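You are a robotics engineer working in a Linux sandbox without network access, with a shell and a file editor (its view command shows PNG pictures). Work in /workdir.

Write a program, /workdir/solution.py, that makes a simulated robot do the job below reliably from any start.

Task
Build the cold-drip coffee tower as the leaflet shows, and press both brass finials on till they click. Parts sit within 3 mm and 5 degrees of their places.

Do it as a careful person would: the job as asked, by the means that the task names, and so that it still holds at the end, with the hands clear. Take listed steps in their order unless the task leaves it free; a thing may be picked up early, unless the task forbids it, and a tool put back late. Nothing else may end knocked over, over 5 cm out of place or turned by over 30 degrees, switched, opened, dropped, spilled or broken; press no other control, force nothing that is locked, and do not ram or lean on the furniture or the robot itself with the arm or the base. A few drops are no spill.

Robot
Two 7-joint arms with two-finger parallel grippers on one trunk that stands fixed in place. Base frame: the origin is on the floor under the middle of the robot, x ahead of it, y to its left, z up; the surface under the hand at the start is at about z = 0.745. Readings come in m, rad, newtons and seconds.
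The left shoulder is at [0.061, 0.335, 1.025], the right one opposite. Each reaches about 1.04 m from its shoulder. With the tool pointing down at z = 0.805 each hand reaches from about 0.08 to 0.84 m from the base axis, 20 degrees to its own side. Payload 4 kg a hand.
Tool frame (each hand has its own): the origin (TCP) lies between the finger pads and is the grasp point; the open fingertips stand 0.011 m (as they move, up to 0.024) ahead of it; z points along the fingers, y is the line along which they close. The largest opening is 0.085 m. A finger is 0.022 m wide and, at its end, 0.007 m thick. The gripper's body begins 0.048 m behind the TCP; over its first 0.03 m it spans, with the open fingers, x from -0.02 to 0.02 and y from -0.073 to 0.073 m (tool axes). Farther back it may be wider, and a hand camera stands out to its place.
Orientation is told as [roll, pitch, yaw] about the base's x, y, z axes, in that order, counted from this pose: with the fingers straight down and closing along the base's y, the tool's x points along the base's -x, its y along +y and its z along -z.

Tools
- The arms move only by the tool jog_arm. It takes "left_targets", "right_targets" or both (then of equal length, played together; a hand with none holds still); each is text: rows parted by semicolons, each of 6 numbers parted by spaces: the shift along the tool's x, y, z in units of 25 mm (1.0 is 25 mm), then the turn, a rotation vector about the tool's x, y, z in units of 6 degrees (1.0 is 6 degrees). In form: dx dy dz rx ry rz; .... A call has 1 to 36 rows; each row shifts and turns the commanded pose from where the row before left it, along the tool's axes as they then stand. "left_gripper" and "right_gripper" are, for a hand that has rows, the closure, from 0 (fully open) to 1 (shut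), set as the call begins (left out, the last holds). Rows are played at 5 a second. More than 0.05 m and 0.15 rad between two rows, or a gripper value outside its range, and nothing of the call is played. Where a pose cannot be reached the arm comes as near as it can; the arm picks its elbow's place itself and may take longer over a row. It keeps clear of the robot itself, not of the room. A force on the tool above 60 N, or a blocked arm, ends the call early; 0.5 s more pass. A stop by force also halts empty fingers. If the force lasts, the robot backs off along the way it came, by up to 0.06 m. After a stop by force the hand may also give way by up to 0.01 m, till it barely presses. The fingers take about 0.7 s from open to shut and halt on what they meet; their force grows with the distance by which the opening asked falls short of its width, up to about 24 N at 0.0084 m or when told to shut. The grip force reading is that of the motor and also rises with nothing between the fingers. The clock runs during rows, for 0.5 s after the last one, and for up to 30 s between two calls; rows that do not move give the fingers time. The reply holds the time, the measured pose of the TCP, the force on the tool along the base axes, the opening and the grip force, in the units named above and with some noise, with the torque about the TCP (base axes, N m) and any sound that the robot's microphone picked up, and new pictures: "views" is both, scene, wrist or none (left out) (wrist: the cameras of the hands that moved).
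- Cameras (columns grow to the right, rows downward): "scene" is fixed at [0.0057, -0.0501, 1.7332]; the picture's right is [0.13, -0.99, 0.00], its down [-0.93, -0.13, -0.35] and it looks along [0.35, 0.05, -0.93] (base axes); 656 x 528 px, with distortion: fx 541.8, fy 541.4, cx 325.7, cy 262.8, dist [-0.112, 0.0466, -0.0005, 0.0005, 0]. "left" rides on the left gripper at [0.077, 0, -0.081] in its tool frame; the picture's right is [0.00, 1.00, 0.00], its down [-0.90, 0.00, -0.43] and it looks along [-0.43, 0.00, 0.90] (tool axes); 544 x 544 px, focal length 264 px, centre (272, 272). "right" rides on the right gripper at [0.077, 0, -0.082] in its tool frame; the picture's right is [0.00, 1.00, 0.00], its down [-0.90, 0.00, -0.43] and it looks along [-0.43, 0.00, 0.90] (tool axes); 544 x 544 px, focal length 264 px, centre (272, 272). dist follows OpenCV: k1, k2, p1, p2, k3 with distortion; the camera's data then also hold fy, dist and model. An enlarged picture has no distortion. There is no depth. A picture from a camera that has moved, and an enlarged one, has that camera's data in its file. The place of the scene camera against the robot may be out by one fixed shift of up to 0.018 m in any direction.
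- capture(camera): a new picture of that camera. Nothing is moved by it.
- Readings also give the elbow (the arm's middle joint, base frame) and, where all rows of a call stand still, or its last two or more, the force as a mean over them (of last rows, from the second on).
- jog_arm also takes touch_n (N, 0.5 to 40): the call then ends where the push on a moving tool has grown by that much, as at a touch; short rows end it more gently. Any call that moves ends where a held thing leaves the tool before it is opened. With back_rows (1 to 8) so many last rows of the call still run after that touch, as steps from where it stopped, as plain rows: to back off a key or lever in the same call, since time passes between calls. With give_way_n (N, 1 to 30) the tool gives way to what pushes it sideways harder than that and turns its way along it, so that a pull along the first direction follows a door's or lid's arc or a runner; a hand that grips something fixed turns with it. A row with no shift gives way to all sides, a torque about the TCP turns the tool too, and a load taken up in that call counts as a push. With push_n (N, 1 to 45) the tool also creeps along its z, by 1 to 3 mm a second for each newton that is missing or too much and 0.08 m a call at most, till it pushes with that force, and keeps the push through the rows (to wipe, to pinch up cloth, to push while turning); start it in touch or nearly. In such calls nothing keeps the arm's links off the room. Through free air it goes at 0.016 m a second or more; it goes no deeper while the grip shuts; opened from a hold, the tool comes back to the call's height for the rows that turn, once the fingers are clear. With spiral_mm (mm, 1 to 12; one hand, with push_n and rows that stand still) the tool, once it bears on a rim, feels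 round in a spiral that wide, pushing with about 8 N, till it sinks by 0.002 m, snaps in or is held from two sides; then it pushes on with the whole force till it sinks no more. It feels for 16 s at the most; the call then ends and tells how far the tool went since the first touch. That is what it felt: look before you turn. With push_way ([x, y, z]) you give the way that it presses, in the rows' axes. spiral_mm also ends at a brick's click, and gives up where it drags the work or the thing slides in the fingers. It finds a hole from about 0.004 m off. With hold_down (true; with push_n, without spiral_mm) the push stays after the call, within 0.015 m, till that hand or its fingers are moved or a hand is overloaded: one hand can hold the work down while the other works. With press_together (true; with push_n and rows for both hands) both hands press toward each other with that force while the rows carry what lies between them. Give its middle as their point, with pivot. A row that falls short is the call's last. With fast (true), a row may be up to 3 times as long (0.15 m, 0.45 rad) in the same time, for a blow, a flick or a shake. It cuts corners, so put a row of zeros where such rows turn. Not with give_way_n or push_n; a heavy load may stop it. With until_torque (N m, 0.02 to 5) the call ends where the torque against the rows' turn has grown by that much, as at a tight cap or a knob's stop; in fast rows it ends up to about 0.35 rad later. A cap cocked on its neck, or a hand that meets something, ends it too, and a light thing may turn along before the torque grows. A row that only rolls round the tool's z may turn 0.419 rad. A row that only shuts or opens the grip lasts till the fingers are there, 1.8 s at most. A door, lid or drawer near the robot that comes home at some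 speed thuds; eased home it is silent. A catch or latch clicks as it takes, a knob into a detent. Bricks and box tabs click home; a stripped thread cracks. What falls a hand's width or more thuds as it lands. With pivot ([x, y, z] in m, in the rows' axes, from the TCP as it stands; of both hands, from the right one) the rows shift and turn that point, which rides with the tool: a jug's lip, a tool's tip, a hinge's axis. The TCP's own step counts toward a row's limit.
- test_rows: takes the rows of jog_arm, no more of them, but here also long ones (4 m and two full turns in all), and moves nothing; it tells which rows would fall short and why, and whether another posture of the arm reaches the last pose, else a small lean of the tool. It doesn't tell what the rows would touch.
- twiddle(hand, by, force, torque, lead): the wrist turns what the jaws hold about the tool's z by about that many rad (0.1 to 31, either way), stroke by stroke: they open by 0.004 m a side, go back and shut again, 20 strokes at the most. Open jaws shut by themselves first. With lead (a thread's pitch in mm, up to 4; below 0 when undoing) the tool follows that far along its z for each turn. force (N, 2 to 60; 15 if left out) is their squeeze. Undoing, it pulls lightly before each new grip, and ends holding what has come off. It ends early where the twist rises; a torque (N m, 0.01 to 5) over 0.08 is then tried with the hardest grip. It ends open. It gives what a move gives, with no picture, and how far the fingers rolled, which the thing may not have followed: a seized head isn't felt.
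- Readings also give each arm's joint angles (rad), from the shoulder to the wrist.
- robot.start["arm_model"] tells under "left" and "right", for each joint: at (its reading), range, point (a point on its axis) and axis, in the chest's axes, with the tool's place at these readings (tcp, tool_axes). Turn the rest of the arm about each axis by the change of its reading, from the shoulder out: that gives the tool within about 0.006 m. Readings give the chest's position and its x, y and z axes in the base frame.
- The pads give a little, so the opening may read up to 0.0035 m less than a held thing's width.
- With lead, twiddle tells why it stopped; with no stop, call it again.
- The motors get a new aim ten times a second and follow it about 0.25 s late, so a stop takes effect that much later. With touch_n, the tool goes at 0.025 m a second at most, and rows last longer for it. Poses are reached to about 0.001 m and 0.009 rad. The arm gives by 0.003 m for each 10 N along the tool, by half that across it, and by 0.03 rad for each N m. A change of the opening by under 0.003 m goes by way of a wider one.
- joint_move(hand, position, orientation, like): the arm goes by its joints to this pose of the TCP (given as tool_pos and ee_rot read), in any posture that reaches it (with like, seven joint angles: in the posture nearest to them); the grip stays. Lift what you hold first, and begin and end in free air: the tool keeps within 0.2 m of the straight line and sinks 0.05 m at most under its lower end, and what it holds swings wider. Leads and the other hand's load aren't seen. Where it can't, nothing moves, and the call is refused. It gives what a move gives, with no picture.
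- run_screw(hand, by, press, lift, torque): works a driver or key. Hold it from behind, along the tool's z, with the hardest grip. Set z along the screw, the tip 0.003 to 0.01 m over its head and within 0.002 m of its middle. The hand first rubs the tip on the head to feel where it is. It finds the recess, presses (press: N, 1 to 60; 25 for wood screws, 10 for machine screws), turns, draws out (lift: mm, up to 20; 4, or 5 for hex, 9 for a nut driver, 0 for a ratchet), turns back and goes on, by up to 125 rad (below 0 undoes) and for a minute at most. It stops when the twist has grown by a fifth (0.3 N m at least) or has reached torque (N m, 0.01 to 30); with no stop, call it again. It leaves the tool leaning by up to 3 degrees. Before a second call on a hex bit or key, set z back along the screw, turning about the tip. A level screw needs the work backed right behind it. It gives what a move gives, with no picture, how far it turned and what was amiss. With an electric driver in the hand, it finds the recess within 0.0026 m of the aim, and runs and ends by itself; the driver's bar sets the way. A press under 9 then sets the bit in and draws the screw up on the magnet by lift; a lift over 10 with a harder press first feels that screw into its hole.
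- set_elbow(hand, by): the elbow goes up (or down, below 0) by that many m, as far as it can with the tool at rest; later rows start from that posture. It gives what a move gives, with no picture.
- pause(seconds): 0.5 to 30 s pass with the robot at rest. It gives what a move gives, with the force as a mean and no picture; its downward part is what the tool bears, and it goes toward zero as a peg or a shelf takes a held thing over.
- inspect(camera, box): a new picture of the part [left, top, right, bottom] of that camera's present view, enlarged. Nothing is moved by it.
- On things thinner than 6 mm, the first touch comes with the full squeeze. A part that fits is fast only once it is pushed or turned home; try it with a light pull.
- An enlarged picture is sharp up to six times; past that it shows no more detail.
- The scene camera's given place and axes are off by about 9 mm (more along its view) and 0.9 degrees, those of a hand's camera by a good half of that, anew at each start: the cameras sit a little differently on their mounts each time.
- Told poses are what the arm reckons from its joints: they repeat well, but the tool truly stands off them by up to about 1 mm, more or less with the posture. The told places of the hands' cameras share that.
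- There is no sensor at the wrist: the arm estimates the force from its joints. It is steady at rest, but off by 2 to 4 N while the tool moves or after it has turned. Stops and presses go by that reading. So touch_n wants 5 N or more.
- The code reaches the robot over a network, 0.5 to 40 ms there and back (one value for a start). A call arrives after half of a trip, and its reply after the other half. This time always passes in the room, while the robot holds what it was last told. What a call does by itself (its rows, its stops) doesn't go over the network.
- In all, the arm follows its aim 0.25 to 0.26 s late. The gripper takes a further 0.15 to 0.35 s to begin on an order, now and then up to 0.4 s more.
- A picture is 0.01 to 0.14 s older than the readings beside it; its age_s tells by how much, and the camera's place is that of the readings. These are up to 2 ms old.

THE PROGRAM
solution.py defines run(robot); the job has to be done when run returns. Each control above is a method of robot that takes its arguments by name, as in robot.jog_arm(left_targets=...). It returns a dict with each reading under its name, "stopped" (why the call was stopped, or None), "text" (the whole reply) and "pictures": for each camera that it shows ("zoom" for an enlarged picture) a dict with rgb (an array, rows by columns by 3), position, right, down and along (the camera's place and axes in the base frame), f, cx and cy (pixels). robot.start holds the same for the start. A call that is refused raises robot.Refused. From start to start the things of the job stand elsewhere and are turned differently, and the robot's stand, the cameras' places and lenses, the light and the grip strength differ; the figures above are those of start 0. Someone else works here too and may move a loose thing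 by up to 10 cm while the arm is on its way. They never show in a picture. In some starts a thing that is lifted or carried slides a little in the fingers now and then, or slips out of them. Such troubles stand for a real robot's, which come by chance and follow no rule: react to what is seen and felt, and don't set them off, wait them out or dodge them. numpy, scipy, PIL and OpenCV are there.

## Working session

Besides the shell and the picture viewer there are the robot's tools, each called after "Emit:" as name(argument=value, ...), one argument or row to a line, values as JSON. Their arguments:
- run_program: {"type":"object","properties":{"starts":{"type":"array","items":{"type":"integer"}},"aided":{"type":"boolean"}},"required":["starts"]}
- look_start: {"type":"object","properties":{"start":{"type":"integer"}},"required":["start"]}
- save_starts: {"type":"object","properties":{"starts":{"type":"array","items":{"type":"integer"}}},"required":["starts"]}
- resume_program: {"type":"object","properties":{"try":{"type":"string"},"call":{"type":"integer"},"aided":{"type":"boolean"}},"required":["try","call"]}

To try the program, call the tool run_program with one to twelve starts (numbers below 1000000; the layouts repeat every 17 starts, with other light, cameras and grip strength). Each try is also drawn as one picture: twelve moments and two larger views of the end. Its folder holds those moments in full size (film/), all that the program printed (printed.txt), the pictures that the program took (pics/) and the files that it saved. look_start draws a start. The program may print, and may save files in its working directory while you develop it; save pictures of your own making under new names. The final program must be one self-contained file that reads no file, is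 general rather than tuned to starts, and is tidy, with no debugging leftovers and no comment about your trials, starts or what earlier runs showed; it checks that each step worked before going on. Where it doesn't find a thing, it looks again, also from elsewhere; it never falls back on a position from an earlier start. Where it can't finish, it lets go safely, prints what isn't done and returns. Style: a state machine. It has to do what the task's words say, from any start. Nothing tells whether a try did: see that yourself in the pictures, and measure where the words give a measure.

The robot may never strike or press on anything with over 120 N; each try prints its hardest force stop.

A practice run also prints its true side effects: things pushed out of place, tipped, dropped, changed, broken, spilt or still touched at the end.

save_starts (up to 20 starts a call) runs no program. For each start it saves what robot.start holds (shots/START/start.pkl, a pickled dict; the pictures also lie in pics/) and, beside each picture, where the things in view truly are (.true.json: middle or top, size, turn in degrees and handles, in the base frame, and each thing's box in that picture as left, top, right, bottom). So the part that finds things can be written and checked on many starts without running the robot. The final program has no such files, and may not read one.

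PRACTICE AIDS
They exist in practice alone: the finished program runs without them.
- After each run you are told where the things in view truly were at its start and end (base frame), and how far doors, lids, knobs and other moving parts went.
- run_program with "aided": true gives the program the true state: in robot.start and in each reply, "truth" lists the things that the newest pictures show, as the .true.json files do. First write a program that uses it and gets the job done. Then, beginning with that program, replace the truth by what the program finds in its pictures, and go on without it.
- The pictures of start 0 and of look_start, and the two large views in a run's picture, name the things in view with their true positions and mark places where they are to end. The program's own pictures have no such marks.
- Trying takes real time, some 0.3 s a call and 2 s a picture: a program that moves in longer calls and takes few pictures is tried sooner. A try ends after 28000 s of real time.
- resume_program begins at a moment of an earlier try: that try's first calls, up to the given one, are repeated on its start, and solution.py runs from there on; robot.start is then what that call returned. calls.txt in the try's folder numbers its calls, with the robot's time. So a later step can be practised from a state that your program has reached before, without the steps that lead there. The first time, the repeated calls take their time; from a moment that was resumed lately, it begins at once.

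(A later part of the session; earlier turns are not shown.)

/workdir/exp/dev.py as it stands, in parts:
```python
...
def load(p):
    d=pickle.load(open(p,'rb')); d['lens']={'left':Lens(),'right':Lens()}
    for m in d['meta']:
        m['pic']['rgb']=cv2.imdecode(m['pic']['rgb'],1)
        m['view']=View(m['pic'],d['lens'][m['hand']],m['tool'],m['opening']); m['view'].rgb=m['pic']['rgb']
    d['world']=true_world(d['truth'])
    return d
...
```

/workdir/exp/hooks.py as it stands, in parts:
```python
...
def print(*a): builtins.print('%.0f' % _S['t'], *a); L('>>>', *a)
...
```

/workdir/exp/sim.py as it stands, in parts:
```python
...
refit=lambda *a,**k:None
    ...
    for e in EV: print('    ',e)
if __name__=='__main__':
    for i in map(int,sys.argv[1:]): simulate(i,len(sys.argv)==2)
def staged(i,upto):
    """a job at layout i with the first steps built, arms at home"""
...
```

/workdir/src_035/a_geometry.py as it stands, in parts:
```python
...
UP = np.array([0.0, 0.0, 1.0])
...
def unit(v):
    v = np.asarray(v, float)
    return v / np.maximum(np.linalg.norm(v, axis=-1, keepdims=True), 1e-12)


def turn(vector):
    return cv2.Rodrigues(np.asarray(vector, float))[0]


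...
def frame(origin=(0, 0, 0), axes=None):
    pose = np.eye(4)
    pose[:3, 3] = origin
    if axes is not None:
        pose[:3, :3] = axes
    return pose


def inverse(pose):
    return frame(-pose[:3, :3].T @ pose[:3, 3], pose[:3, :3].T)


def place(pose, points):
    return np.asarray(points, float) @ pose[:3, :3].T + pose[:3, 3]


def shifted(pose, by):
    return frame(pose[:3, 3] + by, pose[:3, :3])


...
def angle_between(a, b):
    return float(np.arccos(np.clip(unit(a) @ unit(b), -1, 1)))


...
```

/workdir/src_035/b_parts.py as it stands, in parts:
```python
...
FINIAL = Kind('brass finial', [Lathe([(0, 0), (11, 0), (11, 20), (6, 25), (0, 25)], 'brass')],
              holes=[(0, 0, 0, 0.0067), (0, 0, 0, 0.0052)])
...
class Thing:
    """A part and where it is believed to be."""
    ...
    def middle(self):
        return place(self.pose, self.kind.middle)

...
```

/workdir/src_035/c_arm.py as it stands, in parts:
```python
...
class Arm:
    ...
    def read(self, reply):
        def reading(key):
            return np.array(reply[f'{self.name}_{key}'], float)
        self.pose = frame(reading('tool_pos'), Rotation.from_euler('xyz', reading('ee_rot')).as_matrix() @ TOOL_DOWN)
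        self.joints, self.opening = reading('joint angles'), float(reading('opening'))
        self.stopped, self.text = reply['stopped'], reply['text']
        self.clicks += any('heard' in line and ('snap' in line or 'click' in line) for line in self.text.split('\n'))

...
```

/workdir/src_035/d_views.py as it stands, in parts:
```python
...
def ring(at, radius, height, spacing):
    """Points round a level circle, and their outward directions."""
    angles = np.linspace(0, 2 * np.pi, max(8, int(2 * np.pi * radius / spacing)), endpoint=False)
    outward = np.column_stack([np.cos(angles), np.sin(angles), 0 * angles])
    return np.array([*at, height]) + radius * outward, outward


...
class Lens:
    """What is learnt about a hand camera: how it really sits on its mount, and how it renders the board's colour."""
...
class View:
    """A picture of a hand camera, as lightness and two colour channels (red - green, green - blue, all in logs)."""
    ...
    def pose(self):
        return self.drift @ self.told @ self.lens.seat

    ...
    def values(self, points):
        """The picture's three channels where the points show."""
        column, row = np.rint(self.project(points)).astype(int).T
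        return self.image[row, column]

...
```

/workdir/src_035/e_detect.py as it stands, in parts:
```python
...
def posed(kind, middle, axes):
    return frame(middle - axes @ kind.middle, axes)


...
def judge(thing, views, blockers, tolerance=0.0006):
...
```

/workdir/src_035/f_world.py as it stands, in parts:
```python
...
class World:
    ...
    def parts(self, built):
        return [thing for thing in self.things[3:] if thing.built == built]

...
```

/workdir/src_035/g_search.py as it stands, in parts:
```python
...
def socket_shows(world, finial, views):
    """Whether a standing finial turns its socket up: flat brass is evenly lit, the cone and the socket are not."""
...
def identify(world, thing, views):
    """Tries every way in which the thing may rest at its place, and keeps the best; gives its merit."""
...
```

View /tmp/m149.png

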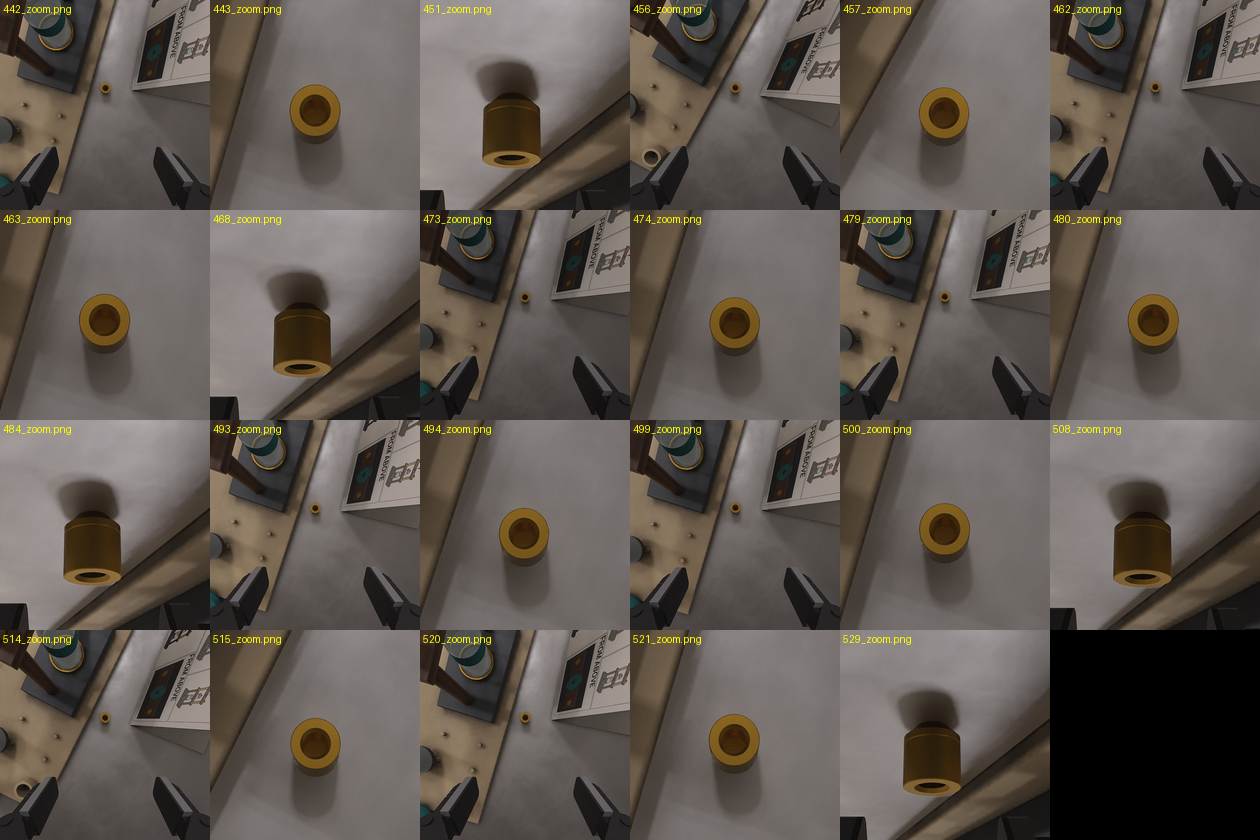

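View /tmp/m146.png

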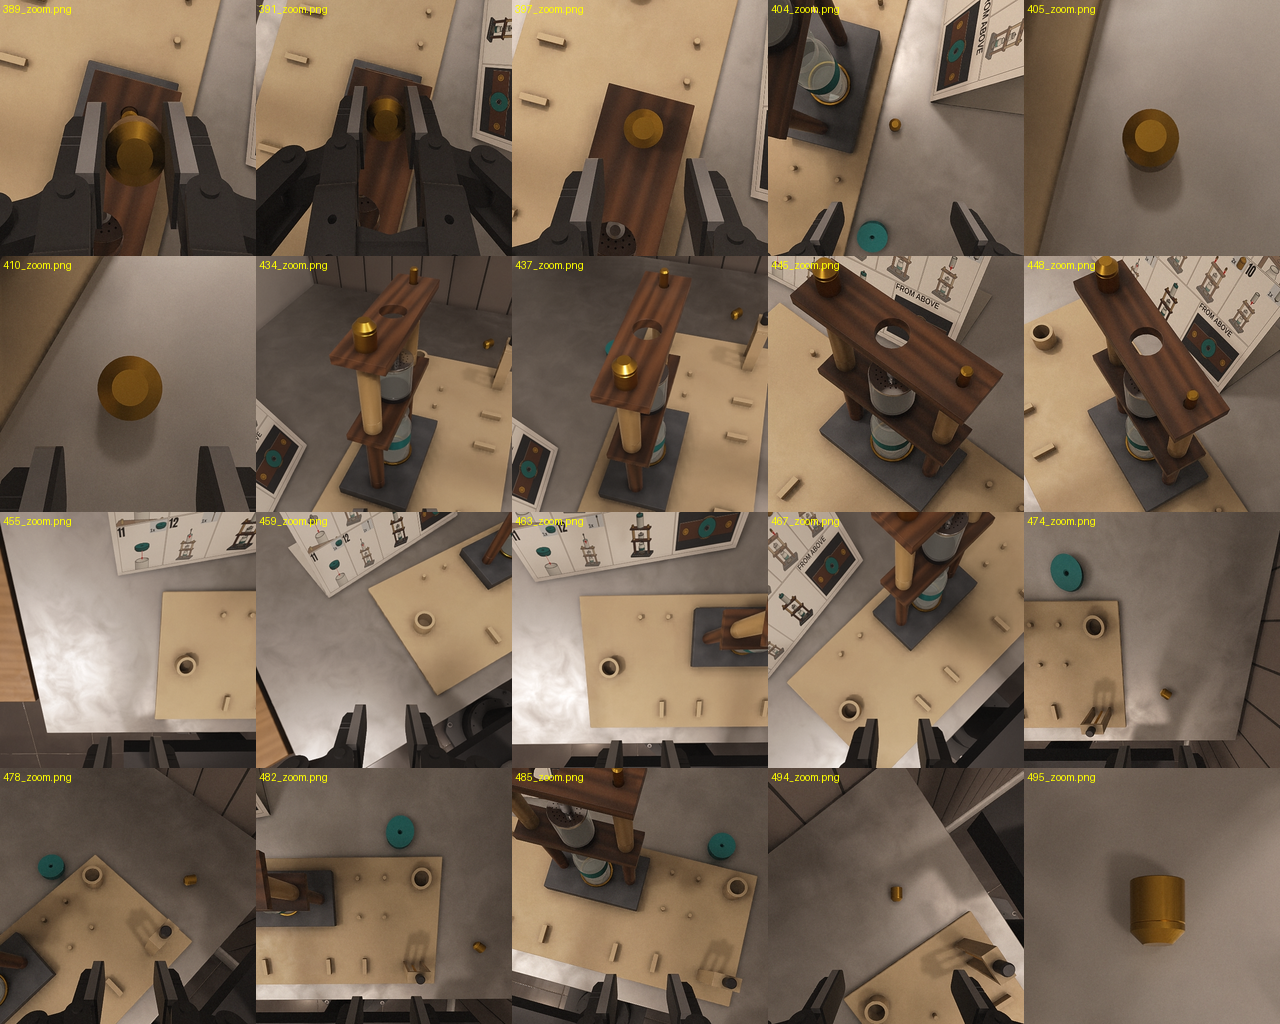

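```bash
cd /workdir && sed -n 86,315p src/g_search.py
```

```text
            print(f'The {base.kind.name} has shifted.')
            motion = seen.pose @ inverse(base.pose)
            for thing in (base, *riders):
                thing.pose = motion @ thing.pose


def ground(world, points):
    """The height of the next level under each point: the table, the board, the foot or a shelf."""
    heights = np.full(len(points), world.board.pose[2, 3])
    for thing in world.things:
        if thing.kind in (BOARD, FOOT, SHELF) and thing.pose[2, 2] > 0.99:
            spans, local = thing.kind.slabs[0].spans, place(inverse(thing.pose), points)
            over = (np.abs(local[:, :2]) < spans[:2, 1]).all(1) & (local[:, 2] > spans[2, 1] - 0.002)
            heights[over] = np.maximum(heights[over], thing.pose[2, 3] + spans[2, 1])
    return heights


def all_tiles(world):
    """Places just over the table and over the shelves that cover all where a part may have come to lie."""
    tiles = [place(world.board.pose, grid((-0.18, 0.46), (-0.63, 0.63), TILE) + UP * 0.032)]
    row = grid((0, 0), (-2 * TILE, 2 * TILE), TILE) + UP * 0.02
    tiles += [place(thing.pose, row) for thing in world.things if thing.kind is SHELF]
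    return np.vstack(tiles)


def candidates(world, kind, tiles, clues, count, askew=False):
    """The likeliest poses at which a part of this kind rests in one of the tiles; if askew, also propped up."""
    cells, finds = grid(*[((CELL - TILE) / 2, (TILE - CELL) / 2)] * 2, CELL), []
    leans = (-18, 0, 18) if askew else (0,)
    for tilt in {rest + lean for rest in RESTS[kind] for lean in leans if 0 <= rest + lean <= 180}:
        turns, height = rest_turns(kind, tilt)
        for tile in tiles:
            middles = tile + cells
            middles[:, 2] = ground(world, middles) + height
            views = best_views(middles.mean(0), list(clues), 4)
            unrest = sorted(clues[view].restless(middles.mean(0), kind.extent + TILE / 2) for view in views)
            if unrest and unrest[len(unrest) // 2] > 4 * kind.extent:
                scores = scan(kind, turns, middles, [clues[view] for view in views])
                cell, which = np.unravel_index(scores.argmax(), scores.shape)
                finds.append((scores.max(), middles[cell], turns[which]))
    return peaks(kind, finds, count, 0.02)


def overlap(thing, solids):
    """How deep the thing would stand in the solids."""
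    kind = thing.kind
    points = place(thing.pose, np.vstack([kind.middle + share * (kind.skin - kind.middle) for share in (1, 0.6, 0.2)]))
    return -clearance(solids, points[None], np.zeros(len(points)))[0]


def settle(world, thing, views, instead=None):
    """Fits a loose thing to the views; gives its merit there, less a charge for reaching into other things."""
    views, blockers = best_views(thing.middle(), views, 5), world.opaque([thing, instead])
    refit(thing, views, blockers, 0.005, 0.12, (0.004, 0.002, 0.001, 0.0007))
    depth = overlap(thing, world.solids([thing, instead]))
    return judge(thing, views, blockers, 0.0008).merit - 25 * max(depth - 0.002, 0)


def polish(world, thing, views):
    """The same; a thing that seems to reach into another is also tried leaning on it."""
    solids = world.solids([thing])
    tries = [(settle(world, thing, views), thing)]
    if overlap(thing, solids) > 0.002:
        for heading in np.arange(8) * np.pi / 4:
            lean = min(0.3, 0.009 / thing.kind.extent)
            axes = turn(lean * np.array([np.cos(heading), np.sin(heading), 0])) @ thing.pose[:3, :3]
            leaning = Thing(thing.kind, posed(thing.kind, thing.middle() + UP * 0.006, axes))
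            if overlap(leaning, solids) < 0.004:
                tries.append((settle(world, leaning, views, thing), leaning))
    merit, best = max(tries, key=lambda pair: pair[0])
    thing.pose = best.pose
    return merit


def search(world, kinds, views, askew):
    """Looks everywhere for things of these kinds; gives each find with its merit, the best first."""
    clues, offers = {view: Clues(view, 0.004, world.things) for view in views}, []
    for kind in dict.fromkeys(kinds):
        things = candidates(world, kind, all_tiles(world), clues, 4 + 4 * kinds.count(kind) + 6 * askew, askew)
        offers += [(settle(world, thing, views), thing) for thing in things]
    return sorted(offers, key=lambda offer: -offer[0])


def clashes(thing, others):
    """Whether the thing cannot be there together with the others."""
    return any(max(overlap(thing, other.solids()), overlap(other, thing.solids())) > 0.005 or
               thing.distance(other) < (0.009 if other.kind is thing.kind else 0.017)
               for other in others)


def best_set(world, kinds, offers):
    """Of the offers, at most one thing for each of the kinds: the set that the views bear out best."""
    offers = [(merit, thing) for merit, thing in offers
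              if merit > 0 and not clashes(thing, [other for other in world.things if other.kind is thing.kind])]
    choices = [(0.0, [])]
    for kind in kinds:
        choices += [(total + 0.1 + merit, things + [thing]) for total, things in choices for merit, thing in offers
                    if thing.kind is kind and not clashes(thing, things)]
        choices = sorted(choices, key=lambda choice: -choice[0])[:12]
    return choices[0][1]


def aligned(kind, pose, like):
    """The same pose of a part, told by those of its equivalent axes that are nearest to like."""
    axes = pose[:3, :3]
    if kind.round:
        return frame(pose[:3, 3], swung(like[:3, :3], axes[:, 2]))
    twins = [axes * signs for signs in ((1, 1, 1), (-1, -1, 1), (1, -1, -1), (-1, 1, -1))]
    return posed(kind, place(pose, kind.middle), max(twins, key=lambda twin: np.trace(twin.T @ like[:3, :3])))


def offset(kind, pose, other):
    """How far a part's middle lies from where it would be at the other pose, and by what angle it is turned."""
    pose = aligned(kind, pose, other)
    return place(pose, kind.middle) - place(other, kind.middle), gap(pose, other)[1]


def stock_level(world, thing):
    """The height at which the board's pegs, supports or stand hold the thing, or None if they do not hold it."""
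    for kind, at in STOCK:
        home = place(world.board.pose, at)
        if kind is thing.kind and np.linalg.norm(thing.pose[:3, 3] - home) < 0.008 and thing.pose[2, 2] > 0.99:
            return home[2]
    return None


def at_rest(world, thing, views):
    """The nearest pose at which the thing rests on a level, as the views would see it; None if it can only lean."""
    kind, axis, middle, level = thing.kind, thing.pose[:3, 2], thing.middle(), stock_level(world, thing)
    tilt = DEG * min(RESTS[kind], key=lambda rest: abs(rest * DEG - angle_between(axis, UP))) if level is None else 0.0
    pose = posed(kind, middle, swung(thing.pose[:3, :3], np.sin(tilt) * unit(axis * (1, 1, 0)) + np.cos(tilt) * UP))
    lift = ground(world, middle[None])[0] - place(pose, kind.skin)[:, 2].min() if level is None else level - pose[2, 3]
    sight = sum((unit(view.pose[:3, 3] - middle) for view in views), 0.2 * UP)
    pose = shifted(pose, lift * sight / sight[2])
    return pose if level is not None or overlap(Thing(kind, pose), world.solids([thing])) < 0.003 else None


def pinpoint(world, thing, views):
    """Fits a thing to the views, at rest on a level unless it clearly lies otherwise; gives the verdict on it."""
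    blockers, resting, tries = world.opaque([thing]), at_rest(world, thing, views), []
    starts = [] if resting is None else [(resting, 0.0002, (0.001, 0.001, 0.1), 0.07)]
    if resting is None or np.any(np.array(gap(resting, thing.pose)) > (0.002, 2 * DEG)):
        starts.append((thing.pose, 0.002, 0.05, 0.0))
    for pose, rise, swing, favour in starts:
        trial = Thing(thing.kind, pose)
        refit(trial, views, blockers, (0.004, 0.004, rise), swing, (0.003, 0.002, 0.001, 0.0006))
        verdict = judge(trial, views, blockers, 0.0008)
        tries.append((verdict.merit + favour, verdict, trial.pose))
    _, verdict, thing.pose = max(tries, key=lambda entry: entry[0])
    return verdict


def socket_shows(world, finial, views):
    """Whether a standing finial turns its socket up: flat brass is evenly lit, the cone and the socket are not."""
    top, unevenness = finial.middle() + UP * 0.012, np.full(2, 1e-3)
    inner, outer = (np.vstack([ring(top[:2], radius, top[2], 0.001)[0] for radius in radii])
                    for radii in ((0.002, 0.0045), (0.0082, 0.009)))
    for view in views:
        if view.shows(view.project(outer)).all() and not blocked(world.opaque([finial]), outer, view.pose[:3, 3]).any():
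            unevenness += [view.values(points)[:, 0].std() for points in (inner, outer)]
    return unevenness[0] > 0.8 * unevenness[1] if unevenness.sum() > 0.01 else finial.pose[2, 2] < 0


def trace_finial(finial, view):
    """Turns a finial so that its outline covers the patch of brass colour at its place, if one of its rests does."""
    middle, brass = finial.middle(), (likeness(view.image - view.lens.tint, 'brass') > 0.5).astype(np.uint8)
    brass = cv2.morphologyEx(brass, cv2.MORPH_CLOSE, np.ones((7, 7)))
    contours = cv2.findContours(brass, cv2.RETR_EXTERNAL, cv2.CHAIN_APPROX_SIMPLE)[0]
    blobs = [cv2.convexHull(contour.astype(np.float32)) for contour in contours if cv2.contourArea(contour) > 50]
    patch = max(blobs, key=lambda hull: cv2.pointPolygonTest(hull, view.project(middle).tolist(), True), default=None)
    rates = (view.project(middle + 1e-3 * np.eye(3)[:2]) - view.project(middle)).T / 1e-3

    def centroid(hull):
        moments = cv2.moments(hull)
        return np.array([moments['m10'], moments['m01']]) / moments['m00']
    best = 0.8
    for tilt, heading in [(0, 0), *((90, heading) for heading in range(0, 360, 5))] if blobs else ():
        pose = posed(FINIAL, middle, turn(UP * heading * DEG) @ turn((0, tilt * DEG, 0)))
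        hull = view.hull(place(pose, FINIAL.skin))
        shift = centroid(patch) - centroid(hull)
        shared = cv2.intersectConvexConvex(patch, hull + shift.astype(np.float32))[0]
        match = shared / (cv2.contourArea(patch) + cv2.contourArea(hull) - shared)
        if match > best:
            best, finial.pose = match, shifted(pose, (*np.linalg.solve(rates, shift), 0))


def identify(world, thing, views):
    """Tries every way in which the thing may rest at its place, and keeps the best; gives its merit."""
    kind = thing.kind
    if stock_level(world, thing) is not None and pinpoint(world, thing, views).merit > 0.15:
        return pinpoint(world, thing, views).merit
    clues = {view: Clues(view, 0.003, [other for other in world.things if other is not thing]) for view in views}
    tiles = grid((-TILE / 2, TILE / 2), (-TILE / 2, TILE / 2), TILE) + thing.middle() + UP * 0.01
    rivals = [(settle(world, rival, views, thing), rival) for rival in candidates(world, kind, tiles, clues, 6)]
    entries = [(settle(world, thing, views), thing)] + [(merit - 0.01, rival) for merit, rival in rivals if merit > 0]
    thing.pose = aligned(kind, max(entries, key=lambda entry: entry[0])[1].pose, thing.pose)
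    if kind is FINIAL:
        trace_finial(thing, views[0])
        settle(world, thing, views)
        if abs(thing.pose[2, 2]) > 0.95:
            thing.pose = posed(kind, thing.middle(), turn((np.pi * socket_shows(world, thing, views), 0, 0)))
    return polish(world, thing, views)


def stays(world, thing, views):
    """Whether a loose thing is still where it was; one that the views hardly show is taken to be."""
    before = thing.pose
    verdict = pinpoint(world, thing, best_views(thing.middle(), views, 4))
    if verdict.exposure < 0.45 or verdict.merit < 0:
        thing.pose = before
    return verdict.exposure < 0.45 or verdict.merit > -0.06


def misfit(world, thing, views, trusted):
    """How far a part is from its place in the tower, as a share of what is allowed, and the pose at which it shows.

    The share is infinite if the part is not there; a trusted one counts as there unless the views speak against it.
    """
    views, blockers, tries = best_views(thing.middle(), views, 4), world.opaque([thing]), []
    views = [view for view in views if judge(thing, [view], blockers).exposure > 0.3]
    if not views:
        return (0.0 if trusted else np.inf), thing.pose
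    for raised in (0, 0.005, 0.012):
        trial = Thing(thing.kind, shifted(thing.pose, UP * raised))
        refit(trial, views, blockers, (0.002, 0.002, 0.002), 0.04, (0.002, 0.0012, 0.0008, 0.0005))
        tries.append((judge(trial, views, blockers).merit + (0 if raised else 0.04), trial))
    merit, trial = max(tries, key=lambda pair: pair[0])
    shift, angle = offset(thing.kind, trial.pose, thing.pose)
    share = max(np.linalg.norm(shift[:2]) / 0.004, shift[2] / 0.003, angle / max(4 * DEG, 0.002 / thing.kind.extent))
    return (share if merit > (-0.08 if trusted else 0.08) else np.inf), trial.pose
```

```bash
cd /workdir && sed -n 1,110p src/d_views.py; P=runs/035_start145/pics; ls $P | grep png | sed 's/_zoom.png//' | sort -n | tail -n +160 | head -50 | tr '\n' ' '; ls runs/035_start145/film
```

```text
# ---------------------------------------------------------------- pictures and model fitting

def nudge(values):
    """A pose from three shifts and a rotation vector."""
    return frame(values[:3], turn(values[3:6]))


def blocked(solids, points, eye):
    """Which of the points a solid hides from the eye."""
    hidden = np.zeros(len(points), bool)
    if not len(points):
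        return hidden
    middle = points.mean(0)
    extent = np.linalg.norm(points - middle, axis=1).max()
    sight = middle + np.linspace(0, 1, 12)[:, None] * (eye - middle)
    for solid in solids:
        if solid.distance(sight).min() > extent + np.linalg.norm(eye - middle) / 20:
            continue
        start = (points - solid.pose[:3, 3]) @ solid.pose[:3, :3]
        ray = (eye - points) @ solid.pose[:3, :3] + 1e-9
        half = np.maximum(np.array(solid.half) - 0.0004, 0)
        flats = half if len(half) == 3 else half[[0, 0, 1]]
        ends = (np.array([-flats, flats])[:, None] - start) / ray
        enter, leave = ends.min(0).max(1), ends.max(0).min(1)
        if len(half) == 2:
            a, b = (ray[:, :2] ** 2).sum(1), (ray[:, :2] * start[:, :2]).sum(1)
            root = np.sqrt(np.maximum(b * b - a * ((start[:, :2] ** 2).sum(1) - half[0] ** 2), 0))
            enter, leave = np.maximum(enter, (-b - root) / a), np.minimum(leave, (-b + root) / a)
        hidden |= (leave > np.maximum(enter, 0) + 1e-6) & (enter < 1)
    return hidden


def ring(at, radius, height, spacing):
    """Points round a level circle, and their outward directions."""
    angles = np.linspace(0, 2 * np.pi, max(8, int(2 * np.pi * radius / spacing)), endpoint=False)
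    outward = np.column_stack([np.cos(angles), np.sin(angles), 0 * angles])
    return np.array([*at, height]) + radius * outward, outward


def stations(a, b, spacing):
    count = max(1, round(np.linalg.norm(b - a) / spacing))
    return a + (np.arange(count)[:, None] + 0.5) / count * (b - a)


def lathe_edges(lathe, eye, spacing):
    """The rims that face the eye (of a glass wall, all but its floor's), and the two contour lines of each wall."""
    corners, glass = lathe.profile, lathe.colour == 'glass'
    runs = unit(np.diff(corners, axis=0))
    closed = np.allclose(corners[0], corners[-1])
    for i, (radius, height) in enumerate(corners[:len(corners) - closed]):
        faces = [runs[j] for j in (i - 1, i) if (0 <= j or closed) and j < len(runs)]
        if radius == 0 or (len(faces) == 2 and faces[0] @ faces[1] > 0.9):
            continue
        points, outward = ring(lathe.at, radius, height, spacing)
        facing = [((dz * outward - dr * UP) * (eye - points)).sum(1) > 0 for dr, dz in faces]
        convex = faces[0][0] * faces[-1][1] - faces[0][1] * faces[-1][0] >= 0
        seen = (np.any if convex else np.all)(facing, 0) | (glass and height > 0.003)
        yield points[seen], np.cross(UP, outward[seen])
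    offset = eye[:2] - lathe.at
    for a, b, (dr, dz) in zip(corners, corners[1:], runs):
        cosine = (a[0] + dr / dz * (eye[2] - a[1])) / (np.hypot(*offset) + 1e-9) if dz > 0 else 2
        for side in (-1, 1) if abs(cosine) < 1 else ():
            angle = np.arctan2(offset[1], offset[0]) + side * np.arccos(cosine)
            ends = [np.array([lathe.at[0] + r * np.cos(angle), lathe.at[1] + r * np.sin(angle), z]) for r, z in (a, b)]
            points = stations(*ends, spacing)
            yield points, np.tile(unit(ends[1] - ends[0]), (len(points), 1))


def slab_edges(slab, eye, spacing):
    facing = np.column_stack([eye < slab.spans[:, 0], eye > slab.spans[:, 1]])
    for along, first, second in itertools.product(range(3), range(2), range(2)):
        i, j = (along + 1) % 3, (along + 2) % 3
        if facing[i, first] or facing[j, second]:
            ends = np.zeros((2, 3))
            ends[:, along], ends[:, i], ends[:, j] = slab.spans[along], slab.spans[i, first], slab.spans[j, second]
            points = stations(*ends, spacing)
            yield points, np.tile(np.eye(3)[along], (len(points), 1))


def outline(kind, eye, spacing):
    """Points on the edges of a kind that show from the eye, with their directions; all in the part's frame."""
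    edges = [edge for lathe in kind.lathes for edge in lathe_edges(lathe, eye, spacing)]
    edges += [edge for slab in kind.slabs for edge in slab_edges(slab, eye, spacing)]
    for x, y, height, radius in kind.holes:
        if unit(eye - (x, y, height))[2] * np.sign(height - kind.height / 2) > 0.2:
            points, outward = ring((x, y), radius, height, spacing / 2)
            edges.append((points, np.cross(UP, outward)))
    points, directions = (np.concatenate(column) for column in zip(*edges))
    seen = ~blocked(kind.opaque, points, eye)
    return points[seen], directions[seen]


def group_outline(members, eye, spacing):
    """The same for several things, whose poses and the eye are given in one frame; they may hide each other."""
    edges = []
    for thing in members:
        points, directions = outline(thing.kind, place(inverse(thing.pose), eye), spacing)
        points = place(thing.pose, points)
        seen = ~blocked([solid for other in members if other is not thing for solid in other.opaque()], points, eye)
        edges.append((points[seen], directions[seen] @ thing.pose[:3, :3].T))
    return tuple(np.concatenate(column) for column in zip(*edges))


class Lens:
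    """What is learnt about a hand camera: how it really sits on its mount, and how it renders the board's colour."""

    def __init__(self):
        self.seat = np.eye(4)
815 818 821 827 830 835 839 848 851 859 862 869 872 875 878 884 887 891 895 904 907 916 919 925 928 931 934 940 943 947 951 961 964 972 975 981 984 987 990 996 999 1003 1007 1017 1020 1028 1031 1037 1040 1043 00_0s.png
01_54s.png
02_91s.png
03_192s.png
04_310s.png
05_435s.png
06_699s.png
07_913s.png
08_1125s.png
09_1384s.png
10_1618s.png
11_1937s.png
```

View /workdir/runs/035_start145/film.png

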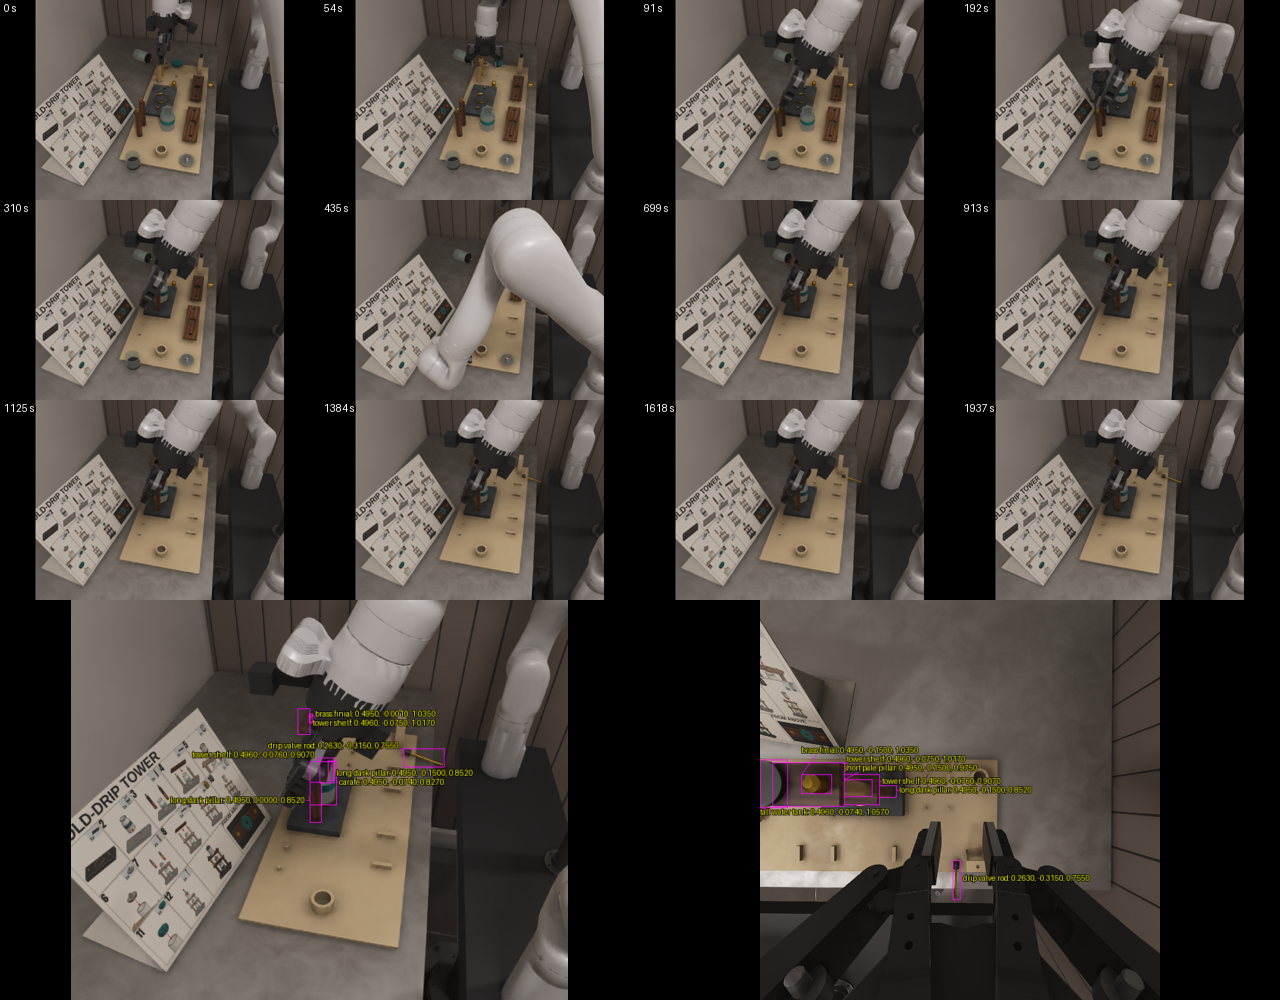

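```bash
cd /workdir && cat > /tmp/f.py <<'E'
import sys,json
sys.argv,args=sys.argv[:1],sys.argv[1:]
exec(open('/workdir/exp/sim.py').read().replace("if __name__=='__main__':","if False:"))
j=staged(13,10); W=j.world; hand=j.hands[1]
f=W.parts(False); f=[t for t in f if t.kind is FINIAL][0]
def view(n,opening):
    p={k:(np.array(v) if isinstance(v,list) else v) for k,v in json.load(open(f'/workdir/runs/035_start149/pics/{n}_zoom.json')).items()}
    p['rgb']=cv2.imread(f'/workdir/runs/035_start149/pics/{n}_zoom.png')[...,::-1].copy()
    lens=Lens(); v=View(p,lens,np.eye(4),opening); return View(p,lens,v.told@inverse(hand.mount),opening)
true=posed(FINIAL,np.array([0.571,-0.147,0.7575]),turn((np.pi,0,0)))
for a,b in ((443,451),(463,468),(480,484),(500,508),(521,529)):
    vs=[view(a,0.085),view(b,0.034)]
    for v in vs:
        best=None
        for d in itertools.product((-0.006,0,0.006),repeat=3):
            t=Thing(FINIAL,shifted(true,np.array(d))); refit(t,[v],[],0.004,1e-3,(0.004,0.002,0.001,0.0006)); e=judge(t,[v],[],0.0006).edges
            if best is None or e>best[0]: best=e,t
        v.drift=frame(place(true,FINIAL.middle)-best[1].middle())
        f.pose=true; top=f.middle()+UP*0.012
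        inner, outer = (np.vstack([ring(top[:2], radius, top[2], 0.001)[0] for radius in radii]) for radii in ((0.002, 0.0045), (0.0082, 0.009)))
        print(a,'edges %.2f'%best[0],'elev %.0f'%np.degrees(np.arcsin(unit(v.pose[:3,3]-top)[2])),[round(float(v.values(p)[:,0].std()),3) for p in (inner,outer)],end=' | ')
    for dz in (0,-0.001,0.001):
        f.pose=shifted(true,UP*dz); print(socket_shows(W,f,vs[:1]),socket_shows(W,f,vs),end='; ')
    f.pose=true; m=identify(W,f,vs); print('identify %.2f tilt %.0f'%(m,np.degrees(angle_between(f.pose[:3,2],UP))),(f.middle()-place(true,FINIAL.middle))*1000,flush=True)
E
OMP_NUM_THREADS=1 timeout 300 python3 /tmp/f.py; sed -n 110,135p src/d_views.py
```

```text
443 edges 0.58 elev 78 [0.086, 0.054] | 443 edges 0.61 elev 17 [0.414, 0.184] | True True; True True; True False; identify 0.16 tilt 0 [-1.86  2.32  0.  ]
463 edges 0.55 elev 78 [0.085, 0.096] | 463 edges 0.63 elev 17 [0.446, 0.136] | True True; False True; True False; identify 0.14 tilt 0 [-2.03  2.15  0.  ]
480 edges 0.55 elev 78 [0.086, 0.152] | 480 edges 0.62 elev 17 [0.453, 0.027] | False True; False True; False False; identify 0.14 tilt 0 [-2.23  2.22  0.  ]
500 edges 0.55 elev 78 [0.092, 0.122] | 500 edges 0.59 elev 17 [0.42, 0.257] | False True; False True; True False; identify 0.14 tilt 0 [-2.23  2.49  0.  ]
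521 edges 0.57 elev 78 [0.084, 0.075] | 521 edges 0.62 elev 17 [0.39, 0.349] | True True; False True; True False; identify 0.14 tilt 0 [-2.04  2.51  0.  ]
        self.seat = np.eye(4)
        self.tint = np.array([4.8, 0.145, 0.225])


class View:
    """A picture of a hand camera, as lightness and two colour channels (red - green, green - blue, all in logs)."""

    def __init__(self, picture, lens, tool, opening):
        axes = np.column_stack([picture['right'], picture['down'], picture['along']])
        self.told, self.lens, self.tool = frame(picture['position'], turn(turn_of(axes))), lens, tool
        self.drift = np.eye(4)
        self.f, self.centre = picture['f'], np.array([picture['cx'], picture['cy']]) - 0.5
        logs = np.log(cv2.GaussianBlur(np.asarray(picture['rgb'], np.float32), (0, 0), 0.9) + 12)
        self.image = cv2.transform(logs, np.array([[0.3, 0.5, 0.2], [1, -1, 0], [0, 1, -1]], np.float32))
        self.noise = float(np.median(np.linalg.norm(self.image[:, 2:] - self.image[:, :-2], axis=2))) / 2
        self.free = np.ones(self.image.shape[:2], np.uint8)
        for solid in hand_boxes(opening):
            seen = place(inverse(self.pose) @ tool @ solid.pose, cube(0, np.array(solid.half) + 0.002))
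            seen[:, 2] = np.maximum(seen[:, 2], 0.01)
            cv2.fillConvexPoly(self.free, cv2.convexHull(self.pixels(seen).astype(np.int32)), 0)

    def unmasked(self):
        """The same view with the hand not blanked out."""
        twin = copy.copy(self)
        twin.free = np.ones_like(self.free)
        return twin
```

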